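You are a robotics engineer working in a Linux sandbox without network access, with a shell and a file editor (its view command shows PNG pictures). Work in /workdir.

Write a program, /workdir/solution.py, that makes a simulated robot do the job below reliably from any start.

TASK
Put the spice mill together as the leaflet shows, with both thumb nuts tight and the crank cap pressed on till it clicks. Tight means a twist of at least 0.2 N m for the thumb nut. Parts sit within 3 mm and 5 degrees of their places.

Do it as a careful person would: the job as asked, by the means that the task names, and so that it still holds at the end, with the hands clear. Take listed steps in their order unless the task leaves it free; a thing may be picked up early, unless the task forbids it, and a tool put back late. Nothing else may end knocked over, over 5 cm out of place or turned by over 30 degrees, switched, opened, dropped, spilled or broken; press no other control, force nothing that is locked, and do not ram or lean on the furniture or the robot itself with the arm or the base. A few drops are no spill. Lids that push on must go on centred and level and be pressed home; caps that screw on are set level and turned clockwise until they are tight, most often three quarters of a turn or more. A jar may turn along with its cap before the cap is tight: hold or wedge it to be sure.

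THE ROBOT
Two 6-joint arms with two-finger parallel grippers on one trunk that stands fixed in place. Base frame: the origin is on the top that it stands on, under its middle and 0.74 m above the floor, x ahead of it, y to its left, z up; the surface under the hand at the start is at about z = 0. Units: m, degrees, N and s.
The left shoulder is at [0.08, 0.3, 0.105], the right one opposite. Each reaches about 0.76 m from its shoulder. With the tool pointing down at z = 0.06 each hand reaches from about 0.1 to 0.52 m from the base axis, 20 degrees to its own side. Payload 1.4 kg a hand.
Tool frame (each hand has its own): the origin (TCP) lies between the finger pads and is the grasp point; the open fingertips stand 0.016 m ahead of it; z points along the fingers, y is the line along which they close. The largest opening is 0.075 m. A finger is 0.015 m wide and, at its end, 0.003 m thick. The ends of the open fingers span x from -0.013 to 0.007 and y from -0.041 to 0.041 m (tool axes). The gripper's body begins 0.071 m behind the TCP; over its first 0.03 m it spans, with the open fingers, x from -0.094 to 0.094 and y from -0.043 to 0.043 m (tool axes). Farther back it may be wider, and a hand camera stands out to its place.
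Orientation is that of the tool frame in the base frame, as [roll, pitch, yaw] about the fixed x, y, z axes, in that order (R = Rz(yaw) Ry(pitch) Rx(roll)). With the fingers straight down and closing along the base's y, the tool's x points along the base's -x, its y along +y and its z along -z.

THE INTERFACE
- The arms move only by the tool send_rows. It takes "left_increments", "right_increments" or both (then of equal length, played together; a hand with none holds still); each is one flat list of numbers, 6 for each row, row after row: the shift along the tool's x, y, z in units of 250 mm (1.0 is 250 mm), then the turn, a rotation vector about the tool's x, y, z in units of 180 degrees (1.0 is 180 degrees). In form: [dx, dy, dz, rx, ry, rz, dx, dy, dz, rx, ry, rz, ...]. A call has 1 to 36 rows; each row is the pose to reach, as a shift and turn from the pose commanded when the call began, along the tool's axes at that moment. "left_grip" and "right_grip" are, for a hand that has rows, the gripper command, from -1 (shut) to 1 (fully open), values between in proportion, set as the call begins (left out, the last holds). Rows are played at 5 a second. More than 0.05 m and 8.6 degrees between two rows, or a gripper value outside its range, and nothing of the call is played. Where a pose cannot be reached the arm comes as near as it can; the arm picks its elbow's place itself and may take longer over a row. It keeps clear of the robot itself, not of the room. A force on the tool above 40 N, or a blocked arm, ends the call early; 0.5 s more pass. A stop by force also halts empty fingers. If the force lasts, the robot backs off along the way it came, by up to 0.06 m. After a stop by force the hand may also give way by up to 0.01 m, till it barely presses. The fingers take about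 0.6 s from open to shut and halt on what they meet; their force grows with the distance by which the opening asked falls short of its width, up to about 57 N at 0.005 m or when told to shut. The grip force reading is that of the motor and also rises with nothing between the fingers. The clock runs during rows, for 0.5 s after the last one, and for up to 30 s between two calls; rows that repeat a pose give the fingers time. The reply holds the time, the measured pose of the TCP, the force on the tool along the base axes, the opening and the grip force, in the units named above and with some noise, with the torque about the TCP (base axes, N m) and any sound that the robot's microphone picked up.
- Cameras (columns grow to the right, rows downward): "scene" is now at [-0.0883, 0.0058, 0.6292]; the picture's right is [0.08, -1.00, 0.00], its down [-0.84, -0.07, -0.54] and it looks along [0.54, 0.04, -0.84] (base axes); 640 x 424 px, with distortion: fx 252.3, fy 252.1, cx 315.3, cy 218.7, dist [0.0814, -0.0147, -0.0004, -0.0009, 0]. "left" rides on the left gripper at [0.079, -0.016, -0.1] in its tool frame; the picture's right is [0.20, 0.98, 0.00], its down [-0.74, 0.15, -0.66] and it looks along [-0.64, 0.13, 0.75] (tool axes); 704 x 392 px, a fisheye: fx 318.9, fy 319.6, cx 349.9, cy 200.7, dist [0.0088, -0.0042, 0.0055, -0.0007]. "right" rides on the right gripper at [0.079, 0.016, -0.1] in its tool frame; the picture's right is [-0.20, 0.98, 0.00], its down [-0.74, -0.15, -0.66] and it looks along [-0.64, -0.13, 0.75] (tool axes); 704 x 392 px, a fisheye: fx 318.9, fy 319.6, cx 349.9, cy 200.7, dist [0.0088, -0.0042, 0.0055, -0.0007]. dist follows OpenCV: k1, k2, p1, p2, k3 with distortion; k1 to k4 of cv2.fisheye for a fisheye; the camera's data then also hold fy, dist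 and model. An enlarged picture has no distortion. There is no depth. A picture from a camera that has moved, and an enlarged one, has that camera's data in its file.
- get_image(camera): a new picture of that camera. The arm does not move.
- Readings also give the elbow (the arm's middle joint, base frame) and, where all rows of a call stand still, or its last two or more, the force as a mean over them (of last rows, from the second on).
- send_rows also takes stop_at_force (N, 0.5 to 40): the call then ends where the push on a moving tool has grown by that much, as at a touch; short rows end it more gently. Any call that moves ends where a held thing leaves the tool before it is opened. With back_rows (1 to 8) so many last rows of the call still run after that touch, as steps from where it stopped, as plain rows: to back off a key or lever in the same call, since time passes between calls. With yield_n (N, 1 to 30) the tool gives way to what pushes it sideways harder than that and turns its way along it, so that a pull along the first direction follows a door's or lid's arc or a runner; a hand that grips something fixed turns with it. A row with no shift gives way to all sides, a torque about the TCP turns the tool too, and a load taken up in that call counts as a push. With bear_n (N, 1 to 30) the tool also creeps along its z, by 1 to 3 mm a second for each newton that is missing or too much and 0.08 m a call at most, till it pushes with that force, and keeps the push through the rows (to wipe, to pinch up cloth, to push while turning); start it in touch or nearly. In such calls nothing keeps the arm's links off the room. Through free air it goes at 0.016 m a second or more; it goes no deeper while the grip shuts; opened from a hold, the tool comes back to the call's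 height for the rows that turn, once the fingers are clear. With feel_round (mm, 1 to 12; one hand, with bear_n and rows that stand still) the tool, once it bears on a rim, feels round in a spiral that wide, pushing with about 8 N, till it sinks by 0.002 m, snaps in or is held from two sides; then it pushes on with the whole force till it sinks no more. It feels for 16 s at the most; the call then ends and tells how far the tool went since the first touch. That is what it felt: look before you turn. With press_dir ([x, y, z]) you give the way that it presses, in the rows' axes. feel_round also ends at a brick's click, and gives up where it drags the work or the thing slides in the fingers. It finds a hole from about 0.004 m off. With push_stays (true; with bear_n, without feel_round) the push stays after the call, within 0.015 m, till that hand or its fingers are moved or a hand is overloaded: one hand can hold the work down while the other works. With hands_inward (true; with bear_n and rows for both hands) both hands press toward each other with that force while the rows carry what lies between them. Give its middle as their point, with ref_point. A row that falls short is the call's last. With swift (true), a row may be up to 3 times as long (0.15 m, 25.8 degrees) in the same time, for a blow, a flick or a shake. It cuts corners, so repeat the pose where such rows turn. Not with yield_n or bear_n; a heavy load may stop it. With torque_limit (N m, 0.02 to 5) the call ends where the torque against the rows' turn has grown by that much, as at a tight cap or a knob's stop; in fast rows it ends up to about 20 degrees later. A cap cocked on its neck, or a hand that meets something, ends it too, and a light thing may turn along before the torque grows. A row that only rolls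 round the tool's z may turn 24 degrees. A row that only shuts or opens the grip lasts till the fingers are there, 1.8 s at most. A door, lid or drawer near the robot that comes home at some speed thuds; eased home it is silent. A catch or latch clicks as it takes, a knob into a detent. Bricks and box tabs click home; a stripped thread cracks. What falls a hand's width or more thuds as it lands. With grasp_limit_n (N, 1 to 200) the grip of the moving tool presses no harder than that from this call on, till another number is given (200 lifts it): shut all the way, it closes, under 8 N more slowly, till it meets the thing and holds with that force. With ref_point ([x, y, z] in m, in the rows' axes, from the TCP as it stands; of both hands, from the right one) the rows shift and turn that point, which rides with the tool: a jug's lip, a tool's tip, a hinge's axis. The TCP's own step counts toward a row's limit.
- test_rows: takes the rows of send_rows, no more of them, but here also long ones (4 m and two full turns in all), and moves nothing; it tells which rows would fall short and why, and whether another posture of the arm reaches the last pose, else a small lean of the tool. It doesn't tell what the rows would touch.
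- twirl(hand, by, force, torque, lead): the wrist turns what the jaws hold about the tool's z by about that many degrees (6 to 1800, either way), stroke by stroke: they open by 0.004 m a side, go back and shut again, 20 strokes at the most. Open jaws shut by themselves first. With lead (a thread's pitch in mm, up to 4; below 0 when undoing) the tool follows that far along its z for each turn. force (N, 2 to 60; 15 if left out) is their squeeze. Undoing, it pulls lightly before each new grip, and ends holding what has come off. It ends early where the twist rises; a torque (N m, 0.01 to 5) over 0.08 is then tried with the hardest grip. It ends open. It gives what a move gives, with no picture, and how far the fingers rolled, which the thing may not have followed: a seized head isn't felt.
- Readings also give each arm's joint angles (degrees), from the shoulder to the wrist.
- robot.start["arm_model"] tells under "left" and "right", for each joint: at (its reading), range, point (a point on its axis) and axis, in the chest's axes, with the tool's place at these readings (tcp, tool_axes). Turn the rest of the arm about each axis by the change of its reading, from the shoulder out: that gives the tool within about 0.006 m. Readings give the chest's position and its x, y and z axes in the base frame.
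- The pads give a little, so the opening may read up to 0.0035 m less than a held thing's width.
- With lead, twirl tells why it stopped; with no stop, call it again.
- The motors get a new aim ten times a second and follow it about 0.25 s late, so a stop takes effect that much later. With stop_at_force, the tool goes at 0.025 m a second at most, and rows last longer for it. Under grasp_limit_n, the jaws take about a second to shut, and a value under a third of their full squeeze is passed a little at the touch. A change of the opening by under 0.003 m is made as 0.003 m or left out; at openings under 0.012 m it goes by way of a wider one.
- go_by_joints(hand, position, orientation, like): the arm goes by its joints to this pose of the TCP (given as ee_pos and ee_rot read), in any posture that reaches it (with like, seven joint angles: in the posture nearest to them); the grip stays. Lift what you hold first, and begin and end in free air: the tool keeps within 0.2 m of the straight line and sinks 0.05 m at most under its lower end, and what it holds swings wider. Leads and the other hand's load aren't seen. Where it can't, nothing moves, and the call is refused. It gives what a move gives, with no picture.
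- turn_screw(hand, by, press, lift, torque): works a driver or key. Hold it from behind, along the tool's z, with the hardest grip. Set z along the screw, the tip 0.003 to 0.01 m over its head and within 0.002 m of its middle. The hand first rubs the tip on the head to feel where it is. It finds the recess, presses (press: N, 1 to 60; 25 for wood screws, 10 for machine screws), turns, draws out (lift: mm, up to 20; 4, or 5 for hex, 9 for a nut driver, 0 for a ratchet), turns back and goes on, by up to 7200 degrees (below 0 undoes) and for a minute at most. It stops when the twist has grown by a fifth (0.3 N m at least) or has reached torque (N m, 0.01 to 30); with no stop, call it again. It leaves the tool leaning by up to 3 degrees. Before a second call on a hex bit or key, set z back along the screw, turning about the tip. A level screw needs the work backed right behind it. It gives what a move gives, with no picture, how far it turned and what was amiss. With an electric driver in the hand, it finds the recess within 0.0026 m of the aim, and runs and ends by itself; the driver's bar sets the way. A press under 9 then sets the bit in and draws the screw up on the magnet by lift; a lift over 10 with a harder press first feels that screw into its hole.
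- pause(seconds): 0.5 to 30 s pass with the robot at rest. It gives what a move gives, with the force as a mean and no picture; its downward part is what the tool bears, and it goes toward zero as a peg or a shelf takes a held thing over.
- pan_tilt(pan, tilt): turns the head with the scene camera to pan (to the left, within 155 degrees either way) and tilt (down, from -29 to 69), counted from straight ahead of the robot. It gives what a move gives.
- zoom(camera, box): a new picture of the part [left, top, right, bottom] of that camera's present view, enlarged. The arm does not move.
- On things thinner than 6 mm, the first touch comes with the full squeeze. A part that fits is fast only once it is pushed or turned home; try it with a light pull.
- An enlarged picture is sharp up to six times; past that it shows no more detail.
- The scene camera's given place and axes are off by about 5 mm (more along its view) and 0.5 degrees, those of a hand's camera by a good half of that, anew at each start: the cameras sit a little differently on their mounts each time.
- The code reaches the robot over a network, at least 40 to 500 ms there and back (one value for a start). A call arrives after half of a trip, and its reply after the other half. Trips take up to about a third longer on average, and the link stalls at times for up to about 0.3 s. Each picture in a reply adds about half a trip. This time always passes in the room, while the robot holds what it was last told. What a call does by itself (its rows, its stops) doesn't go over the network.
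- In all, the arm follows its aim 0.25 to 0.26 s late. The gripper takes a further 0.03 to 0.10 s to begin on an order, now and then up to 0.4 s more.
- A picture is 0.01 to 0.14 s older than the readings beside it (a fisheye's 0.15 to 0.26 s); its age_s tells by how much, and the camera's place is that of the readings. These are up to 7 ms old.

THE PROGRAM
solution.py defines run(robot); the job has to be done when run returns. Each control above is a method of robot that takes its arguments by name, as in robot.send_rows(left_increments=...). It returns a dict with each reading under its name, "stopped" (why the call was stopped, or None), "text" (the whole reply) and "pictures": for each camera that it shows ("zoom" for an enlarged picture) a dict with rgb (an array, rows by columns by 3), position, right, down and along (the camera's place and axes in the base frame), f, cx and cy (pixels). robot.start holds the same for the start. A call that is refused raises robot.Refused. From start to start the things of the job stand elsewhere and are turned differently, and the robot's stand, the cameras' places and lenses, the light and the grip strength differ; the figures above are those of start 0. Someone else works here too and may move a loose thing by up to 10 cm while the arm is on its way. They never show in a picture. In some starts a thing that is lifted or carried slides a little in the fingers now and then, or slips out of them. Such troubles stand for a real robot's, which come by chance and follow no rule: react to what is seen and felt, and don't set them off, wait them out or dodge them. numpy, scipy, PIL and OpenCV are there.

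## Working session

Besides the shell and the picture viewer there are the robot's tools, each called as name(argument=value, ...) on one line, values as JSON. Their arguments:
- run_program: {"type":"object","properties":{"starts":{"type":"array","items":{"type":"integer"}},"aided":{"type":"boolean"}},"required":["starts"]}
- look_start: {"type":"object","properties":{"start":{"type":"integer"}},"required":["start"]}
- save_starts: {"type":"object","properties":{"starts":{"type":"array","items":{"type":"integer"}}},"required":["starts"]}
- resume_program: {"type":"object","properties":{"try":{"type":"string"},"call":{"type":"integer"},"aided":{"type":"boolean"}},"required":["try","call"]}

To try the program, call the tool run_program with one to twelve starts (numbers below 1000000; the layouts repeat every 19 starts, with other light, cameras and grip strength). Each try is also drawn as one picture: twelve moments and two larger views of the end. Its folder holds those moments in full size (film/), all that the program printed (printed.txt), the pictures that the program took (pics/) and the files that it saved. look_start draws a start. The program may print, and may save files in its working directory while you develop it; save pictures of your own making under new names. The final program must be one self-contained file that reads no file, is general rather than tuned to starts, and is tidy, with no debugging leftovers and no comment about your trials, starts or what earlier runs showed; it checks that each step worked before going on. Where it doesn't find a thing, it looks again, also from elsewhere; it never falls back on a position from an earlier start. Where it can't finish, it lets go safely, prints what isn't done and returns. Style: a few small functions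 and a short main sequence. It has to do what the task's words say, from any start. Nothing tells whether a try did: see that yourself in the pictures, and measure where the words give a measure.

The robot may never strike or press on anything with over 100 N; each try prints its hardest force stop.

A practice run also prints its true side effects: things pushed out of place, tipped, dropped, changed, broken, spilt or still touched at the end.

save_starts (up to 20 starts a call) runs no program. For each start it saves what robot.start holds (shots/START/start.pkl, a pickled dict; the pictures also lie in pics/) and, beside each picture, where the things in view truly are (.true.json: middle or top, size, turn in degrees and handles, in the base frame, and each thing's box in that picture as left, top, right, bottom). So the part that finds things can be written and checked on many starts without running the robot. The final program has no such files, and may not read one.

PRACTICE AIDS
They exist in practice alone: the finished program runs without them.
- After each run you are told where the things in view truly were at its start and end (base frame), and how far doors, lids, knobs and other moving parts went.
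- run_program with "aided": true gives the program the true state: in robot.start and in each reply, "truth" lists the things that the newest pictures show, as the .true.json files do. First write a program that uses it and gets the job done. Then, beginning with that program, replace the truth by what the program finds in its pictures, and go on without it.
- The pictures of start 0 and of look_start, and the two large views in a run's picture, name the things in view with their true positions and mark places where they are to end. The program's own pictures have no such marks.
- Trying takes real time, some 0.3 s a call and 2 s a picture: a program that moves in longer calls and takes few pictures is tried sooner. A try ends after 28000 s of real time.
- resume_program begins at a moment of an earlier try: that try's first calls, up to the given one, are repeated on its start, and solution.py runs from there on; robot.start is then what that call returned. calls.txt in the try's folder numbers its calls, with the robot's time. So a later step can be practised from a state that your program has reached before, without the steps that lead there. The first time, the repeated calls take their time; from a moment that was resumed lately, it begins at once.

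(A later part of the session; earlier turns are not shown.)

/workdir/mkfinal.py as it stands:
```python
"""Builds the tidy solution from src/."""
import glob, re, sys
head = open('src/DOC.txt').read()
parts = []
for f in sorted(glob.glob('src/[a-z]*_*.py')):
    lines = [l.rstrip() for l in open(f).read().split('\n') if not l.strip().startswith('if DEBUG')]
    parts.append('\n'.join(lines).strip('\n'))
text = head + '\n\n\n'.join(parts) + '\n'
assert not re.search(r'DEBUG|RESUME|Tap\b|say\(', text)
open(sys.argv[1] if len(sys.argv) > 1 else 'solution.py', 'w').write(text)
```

```bash
cd /workdir && python3 mkfinal.py && wc solution.py && python3 -c "import solution" && awk 'length>140' solution.py | wc -l; python3 -m pyflakes solution.py 2>&1 | head; diff <(cat old/final_072.py) solution.py
```

```text
 1887 12776 96070 solution.py
0
python3.13: No module named pyflakes
268a269,270
> TOPPLED = [pose((aside * MM, 0, up * MM), y=tilt) @ pose(-SPINDLE.middle)   # how the spindle can rest in the ring burr
>            for tilt, aside, up in ((0, 0, 107), (30, 23, 107), (55, 34, 101), (72, 39, 95), (88, 42, 88))]
353c355
<               [Fall((roll, 1, -0.115), foot, (0, 0, 58.5), 21) for roll in (0, 0.17, -0.17)]),
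---
>               [Fall((roll, 1, -0.115), foot, (0, 0, z), width) for roll in (0, 0.17, -0.17) for z, width in ((58.5, 21), (30, 65))]),
614,615c616,617
<     attitudes = [np.eye(4)] * (thing.shape is not SPINDLE) + [fall.turned(0) for fall in thing.falls if fallen]
<     return [thing.shape.grounded(R) for R in attitudes]
---
>     attitudes = {fall.down: fall.turned(0) for fall in thing.falls if fallen}
>     return [thing.shape.grounded(R) for R in [np.eye(4)] * (thing.shape is not SPINDLE) + [*attitudes.values()]]
1149,1151c1151,1153
<     def search_mill(self, part):
<         """Looks for a lost part that lies on the mill or is caught over its seat: where the mill has changed, and behind the hopper."""
<         view, shape, topped = self.overview, part.shape, self.hopper.fitted
---
>     def changed(self, shape, T):
>         """The place, if any, on the table behind the largest patch of a shape that looks other than before."""
>         view = self.overview
1153,1154c1155,1164
<         patch = largest_patch((change > 0.25) & cover(TOWER, self.mill.T, view.eye))
<         spots = ([] if patch is None else [TABLE[patch].mean(0)]) + [apply(self.mill.T, (0, 0, 0.14))] * topped
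---
>         patch = None if T is None else largest_patch((change > 0.25) & cover(shape, T, view.eye))
>         return [] if patch is None else [TABLE[patch].mean(0)]
> 
>     def search_nooks(self, part, leads):
>         """Looks for a lost part that lies on the mill, is caught over its seat, or leans on the mill or the leaflet."""
>         shape, topped = part.shape, self.hopper.fitted
>         if part is self.spindle:
>             part.T = self.mill.T @ part.seat
>             self.inspect(part, TOPPLED)
>         spots = self.changed(TOWER, self.mill.T) + [apply(self.mill.T, (0, 0, 0.14))] * topped
1157c1167,1170
<         for spot, stands in itertools.product(spots, (*lying, caught)):
---
>         hung = [pose((0, 0, 0.085), x=55) @ pose(z=turn) @ pose(-shape.middle) for turn in range(0, 180, 30)]
>         nooks = [*itertools.product(spots, (*lying, caught)), *[(spot, hung) for spot in leads[:1] + spots if part is self.hopper],
>                  *[(spot, rests(part, True)) for spot in self.changed(LEAFLET, self.leaflet.T)]]
>         for spot, stands in nooks:
1159c1172
<                 place = on_ray(spot, view.eye, apply(stands[0], shape.middle)[2])
---
>                 place = on_ray(spot, self.overview.eye, apply(stands[0], shape.middle)[2])
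1162a1176,1179
>     def troubled(self):
>         """Whether the present step has had a mishap."""
>         return any(arm.mishaps for arm in self.arms)
> 
1172,1173c1189,1190
<                 leads.insert(0, part.lost_at)
<                 self.search_mill(part)
---
>                 self.search_nooks(part, leads)
>                 leads = leads if part.T is not None else [part.lost_at, *leads]
1180c1197
<         if not self.missing():
---
>         if not (self.missing() or self.troubled()):
1261,1262c1278,1280
<     before = arm.hold
<     if not measure_hold(bench, arm) or norm(apart(before, arm.hold, (0, 0, 0))[3:]) > 10:
---
>     """Refuses a part that has turned in the fingers; the spindle, which is hard to put down, only if it has turned far."""
>     before, most = arm.hold, 30 if arm.part is bench.spindle else 10
>     if not measure_hold(bench, arm) or norm(apart(before, arm.hold, (0, 0, 0))[3:]) > most:
1424c1442
<     pieces = [corners for more in (4, 20) for corners in fingers(fall.width + more).pieces]
---
>     pieces = [corners for more in (4, 20) for corners in fingers(min(75, fall.width + more)).pieces]
1429c1447
< def plan_turn(bench, part):
---
> def plan_turn(bench, part, fall):
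1433c1451
<     best, fall, _ = max(lies(part), key=lambda lie: lie[0])
---
>     best = max(lie[0] for lie in lies(part))
1471,1472c1489,1491
<     if max(lie[0] for lie in lies(part)) > part.T[2, 2]:
<         plan = plan_turn(bench, part)
---
>     match, nearest, _ = max(lies(part), key=lambda lie: lie[0])
>     if match > part.T[2, 2]:
>         plan = max(plan_turn(bench, part, fall) for fall in part.falls if fall.down == nearest.down)
1552,1553c1571,1572
< def confirm(bench, arm, part, seat, play=1.5):
<     """Checks by eye that a part sits on its seat, in which it may have so many degrees of play."""
---
> def seated(bench, arm, part, seat, play=1.5):
>     """Tells by eye whether a part sits on its seat, in which it may have so many degrees of play."""
1559c1578,1582
<     if not seen or shifted or norm(error[3:5]) > 2.5 + play or abs(error[5]) > 4 * play:
---
>     return seen and not (shifted or norm(error[3:5]) > 2.5 + play or abs(error[5]) > 4 * play)
> 
> 
> def confirm(bench, arm, part, seat, play=1.5):
>     if not seated(bench, arm, part, seat, play):
1622a1646,1647
>     room = bench.room(arm)
>     seat = max(spindle.alike(seat), key=lambda T: min(2, fitting_ease(arm, room, T, inv(arm.hold), arm.width, spindle.entry)))
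1630a1656,1668
> def right_spindle(bench):
>     """Checks that the spindle still stands, with the hopper off the mill, and fits it anew if it does not."""
>     spindle, seat = bench.spindle, bench.mill.T @ bench.spindle.seat
>     if bench.on_mill(bench.hopper):
>         fetch(bench, bench.hopper, aside=True)
>     if spindle.fitted:
>         spindle.fitted = seated(bench, bench.peer(apply(seat, SPINDLE.middle), (1, 0, 0)), spindle, seat)
>         if not spindle.fitted:
>             bench.lose(spindle)
>     if not spindle.fitted:
>         install(bench, spindle, fit_spindle)
> 
> 
1632a1671,1672
>     if bench.troubled():
>         right_spindle(bench)
```

```bash
cd /workdir && sed -n 1,520p solution.py
```

```text
"""Puts the spice mill together: drawer, ring burr, spindle, hopper, two thumb nuts, crank and cap.

The things are found by laying the edges of their shapes on the pictures. The mill also serves as the landmark
from which each hand learns where it truly is. Each step is checked, and begun anew after a mishap.
The main sequence is at the end of the file.
"""
import dataclasses
import functools
import itertools
import math

import cv2
import numpy as np
from scipy.ndimage import grey_erosion, grey_opening
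from scipy.optimize import least_squares
from scipy.spatial import ConvexHull
from scipy.spatial.transform import Rotation

MM = 0.001
ALL_ROUND = tuple(range(0, 360, 15))
inv, norm = np.linalg.inv, np.linalg.norm


class Trouble(Exception):
    """A step that did not work out."""


# ---------------------------------------------------------------- poses

def pose(p=(0, 0, 0), x=0.0, y=0.0, z=0.0):
    """A 4x4 pose from a position (m) and turns about the fixed x, y, z axes (degrees)."""
    (cx, cy, cz), (sx, sy, sz) = np.cos(np.radians([x, y, z])), np.sin(np.radians([x, y, z]))
    return np.array([[cz * cy, cz * sy * sx - sz * cx, cz * sy * cx + sz * sx, p[0]],
                     [sz * cy, sz * sy * sx + cz * cx, sz * sy * cx - cz * sx, p[1]],
                     [-sy, cy * sx, cy * cx, p[2]], [0, 0, 0, 1]])


def moved(T, x=0.0, y=0.0, z=0.0):
    """The pose shifted along the base axes (mm)."""
    return pose(np.array([x, y, z]) * MM) @ T


def twist(v):
    """A pose from a shift and a rotation vector."""
    T = pose(v[:3])
    T[:3, :3] = cv2.Rodrigues(np.array(v[3:], float))[0]
    return T


def untwist(T):
    return np.r_[T[:3, 3], Rotation.from_matrix(T[:3, :3]).as_rotvec()]


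def apply(T, points):
    return np.asarray(points) @ T[:3, :3].T + T[:3, 3]


def heading(T):
    return np.degrees(np.arctan2(T[1, 0], T[0, 0]))


def lean(T):
    return np.degrees(np.arccos(np.clip(T[2, 2], -1, 1)))


def level(T, point=(0, 0, 0)):
    """A level frame at a point that rides on a pose, with the same heading."""
    return pose(apply(T, point), z=heading(T))


def unit(v):
    return v / np.maximum(norm(v, axis=-1, keepdims=True), 1e-12)


# ---------------------------------------------------------------- arm kinematics (side: 1 left, -1 right)

WRIST_TO_TOOL = pose((-0.044, 0, -0.1663), y=180)
LOW, HIGH = np.array([-148, -88, 22, -88, 2, -118]), np.array([173, 118, 175, 88, 178, 118])


def arm_frames(side, q):
    """The frames of the upper arm, the forearm and the wrist."""
    upper = pose((0.06, 0.3 * side, 0.105), z=-side * q[0]) @ pose((0.02, 0, 0), y=q[1])
    fore = upper @ pose((0, 0, 0.264), y=q[2] - 90)
    return upper, fore, fore @ pose((0.245, 0, 0.06), y=q[3] - 90)


def forward(side, q):
    return arm_frames(side, q)[2] @ pose((0, 0, -0.074), x=side * (q[4] - 90)) @ pose(z=side * q[5]) @ WRIST_TO_TOOL


def limbs(side, q):
    """Points inside the arm, which is about 45 mm thick round each of them."""
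    upper, fore, wrist = arm_frames(side, q)
    return np.vstack([apply(upper, np.linspace((0, 0, 0.15), (0, 0, 0.264), 3)), apply(wrist, ((0, 0, -0.06), (0.05, 0, -0.06))),
                      apply(fore, np.linspace((0.03, 0, 0.05), (0.245, 0, 0.06), 6))])


def inverse(side, T):
    wrist = T @ inv(WRIST_TO_TOOL)
    x, y, z = wrist[:3, 3] - (0.06, 0.3 * side, 0.105)
    swing = np.arctan2(y, x)
    R = pose(z=-np.degrees(swing)) @ wrist
    pitch, tip, roll = np.arctan2(R[0, 2], R[2, 2]), np.arcsin(-R[1, 2]), np.arctan2(R[1, 0], R[1, 1])
    r, z = np.hypot(x, y) - 0.02 + 0.074 * np.sin(pitch), z + 0.074 * np.cos(pitch)
    d, upper, fore = np.hypot(r, z), 0.264, np.hypot(0.245, 0.06)
    shoulder = np.arctan2(r, z) - np.arccos(np.clip((upper ** 2 + d ** 2 - fore ** 2) / (2 * upper * d), -1, 1))
    elbow = np.arccos(np.clip((d ** 2 - upper ** 2 - fore ** 2) / (2 * upper * fore), -1, 1)) + np.arctan2(0.06, 0.245)
    return np.degrees([-side * swing, shoulder, elbow, np.pi + pitch - shoulder - elbow, np.pi / 2 + side * tip, side * roll])


def apart(A, B, point):
    """From pose A to pose B: the shift of a point that rides on them (mm) and the turn (degrees), in base axes."""
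    return np.r_[(apply(B, point) - apply(A, point)) / MM, np.degrees(untwist(B @ inv(A))[3:])]


def jacobian(side, q, point):
    return np.array([apart(forward(side, q), forward(side, q + 0.01 * d), point) for d in np.eye(6)]).T / 0.01


def hand_down(p, yaw=0.0, tilt=0.0):
    """A tool pose with the fingers pointing down, tilted towards the heading yaw."""
    return pose(p, z=yaw) @ pose(y=180 - tilt)


# ---------------------------------------------------------------- shapes (sizes in mm)

def box(xs, ys, zs):
    return np.array([(x, y, z) for x in xs for y in ys for z in zs]) * MM


def bevelled(xs, ys, zs, bevel):
    return np.vstack([box(*(np.array([xs, ys, zs]) + np.outer(1 - axis, (bevel, -bevel)))) for axis in np.eye(3)])


def lathe(*profile, at=(0, 0), sides=36):
    """Corners of a body of revolution (or a prism with few sides) from (radius, height) pairs."""
    a = np.arange(sides) * 2 * np.pi / sides
    return np.vstack([np.c_[at[0] + r * np.cos(a), at[1] + r * np.sin(a), z + 0 * a] for r, z in profile]) * MM


def rod(radius, low, high, at=(0, 0)):
    return lathe((radius, low), (radius, high), at=at)


def hexagon(flats, low, high):
    return lathe((flats / 3 ** 0.5, low), (flats / 3 ** 0.5, high), sides=6)


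def span(planes, points, rays, grow):
    """Where along the rays they enter and leave a convex body, grown by a margin."""
    slope = rays @ planes[:, :3].T
    t = (grow - planes[:, 3] - points @ planes[:, :3].T) / np.where(abs(slope) < 1e-12, 1e-12, slope)
    return np.where(slope < 0, t, -np.inf).max(1), np.where(slope < 0, np.inf, t).min(1)


def skin(corners, pitch):
    """Points all over a convex body, about a pitch (mm) apart."""
    points = []
    for a, b, c in corners[ConvexHull(corners).simplices]:
        n = int(max(norm(b - a), norm(c - a), norm(c - b)) / MM / pitch) + 1
        points += [a + (b - a) * i / n + (c - a) * j / n for i in range(n + 1) for j in range(n + 1 - i)]
    points = np.array(points)[np.argsort(-norm(points - corners.mean(0), axis=1))]
    return points[np.unique((points / MM / pitch).round(), axis=0, return_index=True)[1]]


class Shape:
    """Convex bodies with convex holes, and sample points along all their edges."""

    def __init__(self, bodies, holes=(), pitch=1.5, creases=True, rough=0.0):
        self.pieces, self.corners, self.rough = bodies, np.vstack(bodies), rough
        self.middle = (self.corners.min(0) + self.corners.max(0)) / 2
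        self.radius = norm(self.corners - self.middle, axis=1).max()
        self.small = self.radius < 35 * MM
        self.bodies, self.holes, edges = [], [], []
        for k, corners in enumerate([*bodies, *holes]):
            hull, solid = ConvexHull(corners), k < len(bodies)
            (self.bodies if solid else self.holes).append(np.unique(hull.equations.round(7), axis=0))
            for face, slot in zip(*np.nonzero(hull.neighbors > np.arange(hull.nsimplex)[:, None])):
                n1, n2 = hull.equations[[face, hull.neighbors[face, slot]], :3]
                a, b = corners[np.delete(hull.simplices[face], slot)]
                sharp, count = creases and n1 @ n2 < 0.6, max(1, round(norm(b - a) / MM / pitch))
                if sharp or (solid and n1 @ n2 < 0.99999):
                    edges += [np.r_[a + (b - a) * (i + 0.5) / count, unit(b - a), n1, n2, sharp] for i in range(count)]
        self.edges = np.array(edges)

    def cloud(self):
        return np.vstack([skin(corners, 9) for corners in self.pieces])

    def heights(self, T):
        return apply(T, self.corners)[:, 2]

    def grounded(self, R):
        """The pose in which the shape, so turned, stands on the table with its middle over the origin."""
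        return pose((*-apply(R, self.middle)[:2], -self.heights(R).min())) @ R

    def hides(self, points, eye, margin=-0.1):
        """Which of the points (in the shape's frame) the shape, grown by a margin (mm), hides from the eye."""
        rays, start, hidden = eye - points, np.zeros(len(points)), np.zeros(len(points), bool)
        for planes in self.holes:
            enter, leave = span(planes, points, rays, 0.2 * MM)
            start = np.where((enter < 0) & (leave > start), leave, start)
        for planes in self.bodies:
            enter, leave = span(planes, points, rays, margin * MM)
            hidden |= np.maximum(enter, start) < np.minimum(leave, 1)
        return hidden

    def outline(self, T, eye, others=()):
        """Points and directions (in the shape's frame) of the edges that the eye sees."""
        e, own_eye = self.edges, apply(inv(T), eye)
        rays = own_eye - e[:, :3]
        e = e[(e[:, 12] > 0) | ((rays * e[:, 6:9]).sum(1) * (rays * e[:, 9:12]).sum(1) < 0)]
        e = e[~self.hides(e[:, :3], own_eye)]
        for shape, S in others:
            e = e[~shape.hides(apply(inv(S) @ T, e[:, :3]), apply(inv(S), eye), 0.5)]
        return e[:, :3], e[:, 3:6]


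@functools.cache
def fingers(opening):
    """Both fingers in the tool frame, from cuts given as z, back, front, thickness and the pad's set-back."""
    cuts = [(15.5, -5.6, 6.5, 2.8, 0), (-11.1, -28.9, 6.7, 7.4, 0.7), (-30, -44.9, 7.6, 14.2, 2.5), (-58, -75, 12, 25, 2.5)]
    rings = [np.array([(back, set_back, z), (front, 0, z), (front, thick, z)]) + (0, opening / 2, 0)
             for z, back, front, thick, set_back in cuts]
    return Shape([np.vstack(pair) * (MM, side * MM, MM) for side in (1, -1) for pair in zip(rings, rings[1:])], creases=False)


@functools.cache
def palm(side, opening):
    """The gripper's body, the slider that one finger carries, and the roots of the fingers."""
    half = opening / 2
    return Shape([box((-95, 4), (-50, 50), (-100, -71)), box((0, 23), side * np.array([half - 40, half + 20]), (-90, -71)),
                  *[box((-75, 12), way * np.array([half + 2.5, half + 25]), (-78, -58)) for way in (1, -1)]], pitch=50)


# ---------------------------------------------------------------- the things on the table

STUDS = [(50.9, -50.9), (-50.9, 50.9)]
LABEL = apply(pose((-67.7 * MM, 0, 67.6 * MM), y=2.5), box((0, 0.01), (-35.2, 35.2), (-13.5, 0)))
MILL = Shape([box((-67.7, 67.7), (-67.7, 67.7), (9.7, 73.2)), box((-75.6, 75.6), (-75.6, 75.6), (0, 9.7)),
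              box((-12.2, 12.2), (-97.5, 97.5), (0, 2)),
              *[lathe((2.9, 73.2), (2.9, 91.4), (2.1, 93), at=at, sides=16) for at in STUDS]],
             [hexagon(45.1, 60.4, 73.2), rod(5.3, 60.39, 60.4), box((-67.7, 20), (-29.5, 29.5), (9.7, 46.3)), LABEL], pitch=2.5)
DRAWER = Shape([bevelled((3, 93.3), (-28.6, 28.6), (0, 33.3), 1.4), bevelled((-3, 3), (-32.6, 32.6), (0, 39.3), 1.3),
                apply(pose((-3 * MM, 0, 20.3 * MM), y=-90), lathe((4.9, 0), (8.85, 8), (8.85, 16.1), (5.6, 18.1)))],
               [box((6.4, 89.9), (-25.2, 25.2), (2.8, 33.3))], pitch=2)
RING = Shape([hexagon(44.05, 0, 25.3)], [rod(17.7, 25.29, 25.3), rod(13.5, 0, 0.01)])
SPINDLE = Shape([rod(5, 0, 8), lathe((12.4, 8), (7.2, 31.8)), rod(6, 31.8, 90), hexagon(8, 90, 100.8),
                 lathe((3.3, 100.8), (3.3, 109), (2.3, 110))], pitch=1)
HOPPER = Shape([np.vstack([box((-83, 83), (-11.9, 11.9), (0, 2.9)), box((-5, 5), (-35.4, 35.4), (0, 2.9))]),
                lathe((29.9, 2.9), (33.9, 48.1)), rod(10.55, 47.6, 63.1)],
               [rod(3.9, 0, 2.9, (72.1, 0)), rod(3.9, 0, 2.9, (-72.1, 0)), rod(6.2, 63.09, 63.1)], pitch=2)
NUT = Shape([lathe((8.2, 4), (12.75, 4.9), (12.75, 16.3), (12, 17.6)), rod(8.15, 0, 4)],
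            [rod(3.25, 17.59, 17.6), rod(3.25, 0, 0.01)], pitch=1, rough=0.25)
RIBS, RIB_RINGS = 24, [(12.75, 11), (12.75, 14), (12.6, 16.3), (12.3, 17), (11.5, 17.6), (10.5, 17.6)]
CRANK = Shape([rod(9.97, 0, 10.95), box((0, 78.5), (-5.9, 5.9), (0.6, 4.3)),
               lathe((5.8, 4.3), (10.4, 13.7), (10.4, 27.6), (6, 32.7), at=(70, 0))],
              [apply(pose(z=30), hexagon(8.6, 10.94, 10.95))], pitch=1)
CAP = Shape([lathe((8.9, 0), (8.9, 12.8), (7.3, 16), (4, 17.8), (0.5, 18.3))], [rod(3.8, 0, 0.01)], pitch=1)
BLOCK = Shape([box((-30, 30), (-30, 30), (0, 16))], pitch=2)
PANELS = [((-200, 200), (14, 285)), ((-200, 0), (14, 106)), ((-100, 100), (106, 285)), ((0, 200), (106, 196)), ((-200, 0), (196, 285))]
LEAFLET = Shape([apply(pose(y=32), box((0, 0.5), (-210, 210), (0, 313)))],
                [apply(pose(y=32), box((-0.01, 0), *panel)) for panel in PANELS], pitch=5)
ROBOT = Shape([box((-50, 50), (-50, 50), (0, 65)), box((-35, 35), (-35, 35), (65, 125)), box((-50, 18), (-20, 20), (125, 300)),
               *[box(xs, (y - half, y + half), (0, z)) for y in (300, -300) for xs, half, z in (((15, 92), 105, 8), ((10, 118), 48, 150))]],
              pitch=50)
TIP = Shape(SPINDLE.pieces[3:], pitch=0.5)
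TOPPLED = [pose((aside * MM, 0, up * MM), y=tilt) @ pose(-SPINDLE.middle)   # how the spindle can rest in the ring burr
           for tilt, aside, up in ((0, 0, 107), (30, 23, 107), (55, 34, 101), (72, 39, 95), (88, 42, 88))]
TOWER = Shape([*MILL.pieces[:3], *[corners + (0, 0, 0.0732) for corners in HOPPER.pieces[1:]],
               *[corners + (0, 0, 0.052) for corners in SPINDLE.pieces[2::2]]], [LABEL])
TOP, WALL = box((-900, 900), (-900, 900), (-99, 0)), box((395, 500), (-900, 900), (0, 900))
MAST = box((-110, -10), (-25, 25), (300, 600))
SHOULDER, UPPER_ARM, LIMB = box((5, 124), (-54, 54), (0, 150)), box((-32, 32), (-32, 32), (0, 264)), box(*[(-50, 50)] * 3)
HAND, DRAWER_LANE = box((-95, 96), (-50, 50), (-260, 16)), box((-222, -75), (-64, 64), (0, 50))
PADS, FINGERTIPS = pose((-1.5 * MM, 0, 10.5 * MM)), box((-5.6, 6.5), (0,), (15.5,))


@dataclasses.dataclass(eq=False)
class Grip:
    """A way to hold an upright part (mm, degrees)."""
    width: float                  # between the fingers
    tips: float                   # how low on the part the fingertips reach
    shift: float = 0              # along the part's x
    headings: tuple = ALL_ROUND   # of the hand on the part
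    fits: bool = True             # good for fitting the part, not just for moving it

    def tool(self, heading, tilt):
        """The tool's pose in the part's frame."""
        height = self.tips + 5 * math.cos(math.radians(tilt)) + 7 * math.sin(math.radians(tilt))
        return hand_down((self.shift * MM, 0, height * MM), heading, tilt) @ inv(PADS)


@dataclasses.dataclass(eq=False)
class Fall:
    """A way in which a fallen part lies, and the turn that brings it nearer to upright (in its frame; mm, degrees)."""
    down: tuple                   # the way down, as it lies
    then: tuple                   # the way down after the turn
    at: tuple                     # where the fingers take it; they close along the axis of the turn
    width: float                  # between the fingers
    play: int = 16                # how much of the turn may be left to the part's weight

    @property
    def angle(self):
        return np.degrees(np.arccos(unit(np.array(self.down)) @ unit(np.array(self.then))))

    def turned(self, angle):
        """The part's attitude after so many degrees of the turn."""
        y, z, R = unit(np.cross(self.down, self.then)), -unit(np.array(self.down)), np.eye(4)
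        R[:3, :3] = np.cross(y, z), y, z
        return pose(y=-angle) @ R

    def tool(self, way, tilt):
        """The tool's pose in the part's frame, one way round or the other."""
        return pose(np.array(self.at) * MM) @ inv(self.turned(0)) @ hand_down((0, 0, 0), 90 + 90 * way, way * tilt) @ inv(PADS)


@dataclasses.dataclass(eq=False)
class Thing:
    """Something on the table, with its pose. The other fields tell how a part is handled (mm, degrees)."""
    name: str
    shape: Shape
    turns: int = 1                # in how many turned positions it is the same
    warm: bool = True             # of wood or brass
    seat: np.ndarray = None       # its place in the mill's frame
    entry: tuple = (0, 0, 0)      # from the seat to where it is clear of the mill
    grips: list = ()
    falls: list = ()
    swing: int = 0                # how far the hand must be free to turn at the seat
    T: np.ndarray = None
    lost_at: np.ndarray = None    # set from when it is missed till it has been seen from close by
    fitted: bool = False

    def alike(self, T):
        """The poses that come to the same as T."""
        return [T @ pose(z=turn) for turn in range(0, 360, 360 // self.turns)]


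def new_parts():
    """The loose parts, in the order of the leaflet."""
    def seat(x, y, z, turn=0):
        return pose(np.array([x, y, z]) * MM, z=turn)
    foot, head, x, y = (0, 0, -1), (0, 0, 1), (1, 0, 0), (0, 1, 0)
    return [
        Thing("drawer", DRAWER, 1, True, seat(-119, 0, 9.7), (-52, 0, 0),
              [Grip(65, 9, 0, (0, 180)), Grip(57, 9, 39, (0, 180)), Grip(27.5, 15, -7.3, (90, 270)),
               Grip(57, 9, 80, (0, 180), False), Grip(3.4, 20, 91.6, (90, 270), False)],
              [Fall(x, foot, (0, 0, 20), 65, 8), Fall((0.07, 0, 1), x, (0, 0, 19), 65, 0),
               *[Fall((0.045, side, 0), x, (0, -8 * side, 19.6), 39.3, 0) for side in (1, -1)]]),
        Thing("ring burr", RING, 6, False, seat(0, 0, 60.2), (0, 0, 13), [Grip(44, 15.5, 0, ALL_ROUND[::4])],
              [Fall(y, foot, (0, 0, 14), 50.5), Fall(head, y, (0, 0, 11), 50.5, 8)]),
        Thing("spindle", SPINDLE, 24, False, seat(0, 0, 52), (0, 0, 34), [Grip(12, 66)], [Fall((1, 0, 0.078), foot, (-3, 0, 72), 12)]),
        Thing("hopper", HOPPER, 2, True, seat(0, 0, 73.2, -45), (0, 0, 90), [Grip(21, 50)],
              [Fall((roll, 1, -0.115), foot, (0, 0, z), width) for roll in (0, 0.17, -0.17) for z, width in ((58.5, 21), (30, 65))]),
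        *[Thing("thumb nut", NUT, 24, True, seat(*at, 76.6), (0, 0, 18), [Grip(26, 4.5)],
                [Fall(x, foot, (0, 0, 11.5), 26), Fall(head, x, (0, 0, 7), 26, 8), Fall((0.73, 0, -0.68), foot, (0, 0, 11.5), 26)])
          for at in STUDS],
        Thing("crank", CRANK, 1, False, seat(0, 0, 142.3, -90), (0, 0, 20),
              [Grip(18, 2, -3, (30, 150, 210, 330)), Grip(21, 13, 70, fits=False)],
              [Fall(down, foot, (70, 0, 21), 21) for side in (1, -1) for down in ((0, side, 0), (0.05, side, -0.3))], 60),
        Thing("crank cap", CAP, 24, True, seat(0, 0, 153.4), (0, 0, 9), [Grip(18, 2)],
              [Fall(x, foot, (-1.8, 0, 10.5), 18), Fall(head, x, (-1.8, 0, 7), 18, 8)])]


def standoff(shape, T, tool, above):
    """A tool pose on a shape at T, drawn back till the fingertips are so many mm above the shape."""
    rise = shape.heights(T).max() + above * MM - apply(T @ tool, FINGERTIPS)[:, 2].min()
    return T @ tool @ pose((0, 0, rise / min(-0.3, (T @ tool)[2, 2])))


class Room:
    """Boxes round convex pieces that are given with their poses; none so slim as to pass between the points of a cloud."""

    def __init__(self, pieces):
        self.frames = np.array([inv(T @ pose((c.min(0) + c.max(0)) / 2))[:3] for T, c in pieces], np.float32)
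        self.halves = np.array([np.ptp(c, axis=0).clip((15 * MM, 15 * MM, 0)) / 2 for _, c in pieces], np.float32)

    def gaps(self, T, points):
        """The least distance (mm) from each box to points given in the frame T; below 0 for points inside."""
        frames = self.frames @ T.astype(np.float32)
        beyond = abs(frames[..., :3] @ points.T.astype(np.float32) + frames[..., 3:]) - self.halves[..., None]
        outside = np.sqrt((np.maximum(beyond, 0) ** 2).sum(1).min(1))
        return (outside if outside.all() else np.where(outside > 0, outside, beyond.max(1).min(1))) / MM

    def gap(self, T, points):
        return float(self.gaps(T, points).min())

    def arm_gaps(self, side, q, cloud):
        """The least distance (mm) from each box to an arm and to the points that ride on its tool."""
        return np.minimum(self.gaps(forward(side, q), cloud), self.gaps(np.eye(4), limbs(side, q)) - 45)


def solid(thing):
    """The pieces of a thing for a Room; the leaning leaflet as steps."""
    steps = [box((z * 0.62 - 8, 200), (-215, 215), (0, z + 22)) for z in range(0, 265, 22)]
    return [(thing.T, corners) for corners in (steps if thing.shape is LEAFLET else thing.shape.pieces)]


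@functools.cache
def hand_cloud(side, opening):
    """Points on the fingers (but for their very tips), the gripper and the camera, in the tool frame."""
    reach, camera = max(opening / 2 + 25, 50), -16 * side
    blocks = [box((-75, 15), (-reach, reach), (-71, -58)), box((-95, 15), (-reach, reach), (-100, -71)),
              box((-85, 0), (-40, 40), (-200, -100)), box((15, 96), (camera - 20, camera + 20), (-130, -82))]
    tips = fingers(opening).cloud
    return np.vstack([tips[tips[:, 2] < 12 * MM] - (0, 0, 4 * MM), *[skin(corners, 15) for corners in blocks]])


# ---------------------------------------------------------------- seeing

UNITS = np.repeat([MM, np.pi / 180], 3)
SCATTER = np.vstack([np.zeros(6), np.random.default_rng(0).uniform(-1.2, 1.2, (99, 6))])


def camera_pose(picture):
    T = pose(picture["position"])
    T[:3, :3] = Rotation.from_matrix(np.array([picture["right"], picture["down"], picture["along"]]).T).as_matrix()
    return T


class View:
    """A picture with its camera; finds the edges of shapes in it."""

    def __init__(self, picture, T, blinds=()):
        self.data, self.rgb, self.blinds, self.maps = picture, picture["rgb"], list(blinds), {}
        self.T, self.eye, self.f = T, T[:3, 3], picture["f"]
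        self.size = np.array(self.rgb.shape[1::-1])
        tone = np.log(cv2.GaussianBlur(self.rgb.astype(np.float32), (0, 0), 1.0) + 20)
        tone += 0.7 * (tone - tone.mean(2, keepdims=True))
        self.slopes = [cv2.Sobel(tone, -1, dx, 1 - dx, scale=1 / 8) for dx in (1, 0)]
        self.faint = max(0.012, 3 * np.median(norm(self.slopes[0][::4, ::4], axis=2)))

    def pixels(self, points):
        c, k = apply(inv(self.T), points), self.data.get("dist")
        flat = c[..., :2] / np.maximum(c[..., 2:], 1e-4)
        r = norm(flat, axis=-1, keepdims=True) + 1e-9
        if self.data.get("model") == "fisheye":
            flat *= np.arctan(r) / r * np.polyval([*k[3::-1], 1], np.arctan(r) ** 2)
        elif k is not None:
            flat *= np.polyval([k[4], k[1], k[0], 1], np.minimum(r, 2) ** 2)
        return flat * [self.f, self.data.get("fy", self.f)] + [self.data["cx"], self.data["cy"]]

    def inside(self, uv, border=3):
        return ((uv > border) & (uv < self.size - border)).all(-1)

    def box_round(self, point, radius, border=0):
        """A square of the picture that holds a ball, for an enlarged picture."""
        half = np.clip(self.f * radius / norm(point - self.eye), self.size[0] / 12, self.size[1] / 2 - 1)
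        u, v = np.clip(self.pixels(point), half + np.array([border, 0]), self.size - half - (border, 0))
        return [int(x) for x in (u - half, v - half, u + half, v + half)]

    def edges(self, shape, T, others=(), most=500):
        """The shape's edge points that show in the picture, their pixels and their normals there."""
        points, along = shape.outline(T, self.eye, [*self.blinds, *others])
        uv = self.pixels(apply(T, points))
        normal = unit(self.pixels(apply(T, points + along * 1e-4)) - uv)[:, ::-1] * (1, -1)
        keep = np.flatnonzero(self.inside(uv))
        keep = keep[np.linspace(0, len(keep), min(most, len(keep)), endpoint=False).astype(int)]
        return points[keep], uv[keep], normal[keep]

    def contrast(self, uv, normal):
        """How steeply the colour changes across edges with these normals at these pixels."""
        gx, gy = (cv2.remap(g, uv.astype(np.float32), None, cv2.INTER_LINEAR) for g in self.slopes)
        nx, ny = normal[:, 0, None, None], normal[:, 1, None, None]
        return np.maximum(norm(gx * nx + gy * ny, axis=2) - 0.7 * norm(gy * nx - gx * ny, axis=2), 0)

    def match(self, uv, normal, blur):
        """For each edge point, the offset to the likeliest picture edge near it and the trust in that."""
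        offsets = np.arange(-int(3 * blur + 2), int(3 * blur + 3))
        line = uv[:, None] + offsets[:, None] * normal[:, None]
        g = sum(self.contrast(line + s * normal[:, None, ::-1] * (1, -1), normal) for s in (-1.5, 0, 1.5)) / 3
        before, g, after = g[:, :-2], g[:, 1:-1], g[:, 2:]
        place = offsets[1:-1] + np.clip(0.5 * (before - after) / (before + after - 2 * g - 1e-9), -0.5, 0.5)
        trust = ((g > before) & (g >= after)) * g ** 2 / (g ** 2 + self.faint ** 2) * np.exp(-0.5 * (place / blur) ** 2)
        rows, best = np.arange(len(uv)), (trust * np.sqrt(g)).argmax(1)
        return place[rows, best], trust[rows, best]

    def windows(self, step, n):
        """Coarse maps of the edges in eight directions, as windows of n cells to each side."""
        if step not in self.maps:
            across = [norm(self.slopes[0] * math.cos(a) + self.slopes[1] * math.sin(a), axis=2) for a in np.arange(8) * np.pi / 8]
            clean = [cv2.dilate(np.maximum(across[k] - 0.7 * across[k - 4], 0), np.ones((step | 1, step | 1))) for k in range(8)]
            self.maps[step] = np.array([cv2.GaussianBlur((g / (g + 2 * self.faint))[::step, ::step], (0, 0), 0.8) for g in clean])
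        padded = np.pad(self.maps[step], ((0, 0), (n, n + 1), (n, n + 1)))
        return np.lib.stride_tricks.sliding_window_view(padded, (2 * n + 1, 2 * n + 1), (1, 2))

    def search(self, shape, poses, reach, others=(), flat=False):
        """Slides each pose by up to reach (mm) across the picture to where it fits best; gives them best first."""
        scale = self.f * MM / norm(apply(poses[0], shape.middle) - self.eye)
        step = max(1, int(np.ceil(reach * scale / 24)), int(0.6 * scale))
        n, found = int(reach * scale / step) + 1, []
        windows = self.windows(step, n)
        for T in poses:
            points, uv, normal = self.edges(shape, T, others, most=200)
            bins = np.round(np.arctan2(normal[:, 1], normal[:, 0]) * 8 / np.pi).astype(int) % 8
            u, v = np.round(uv / step).astype(int).T
            scores = windows[bins, v, u].sum(0) / max(len(uv), 20)
            middle = apply(T, points.mean(0) if len(points) else shape.middle)
            goal = self.pixels(middle) + (np.array(np.unravel_index(scores.argmax(), scores.shape))[::-1] - n) * step
            ways = np.eye(3)[:2] if flat else np.linalg.svd([middle - self.eye])[2][1:]
            for _ in range(2):
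                here = self.pixels(middle)
                move = np.linalg.lstsq((self.pixels(middle + MM * ways) - here).T / MM, goal - here, rcond=None)[0] @ ways
                middle, T = middle + move, pose(move) @ T
            found.append((scores.max(), T))
        return [T for _, T in sorted(found, key=lambda pair: -pair[0])]

    def fit(self, shape, T, prior, doubt, frame, others=(), slack=2.0):
        """The pose near T that lays the shape's edges on the picture's, and the share of them that agree.

        doubt tells how far the prior pose may be off along (mm) and about (degrees) the axes of the frame."""
        stiffness = 1 / (np.array(doubt) * UNITS + 1e-7)
        scale = MM * self.f / norm(apply(T, shape.middle) - self.eye)
        last = max(1.5, shape.rough * scale)
        for blur in np.r_[np.geomspace(max(2.0, slack * scale), last, 6), last, last]:
            points, uv, normal = self.edges(shape, T, others)
            if len(points) < 12:
                return T, 0.0
            offset, trust = self.match(uv, normal, blur)
```

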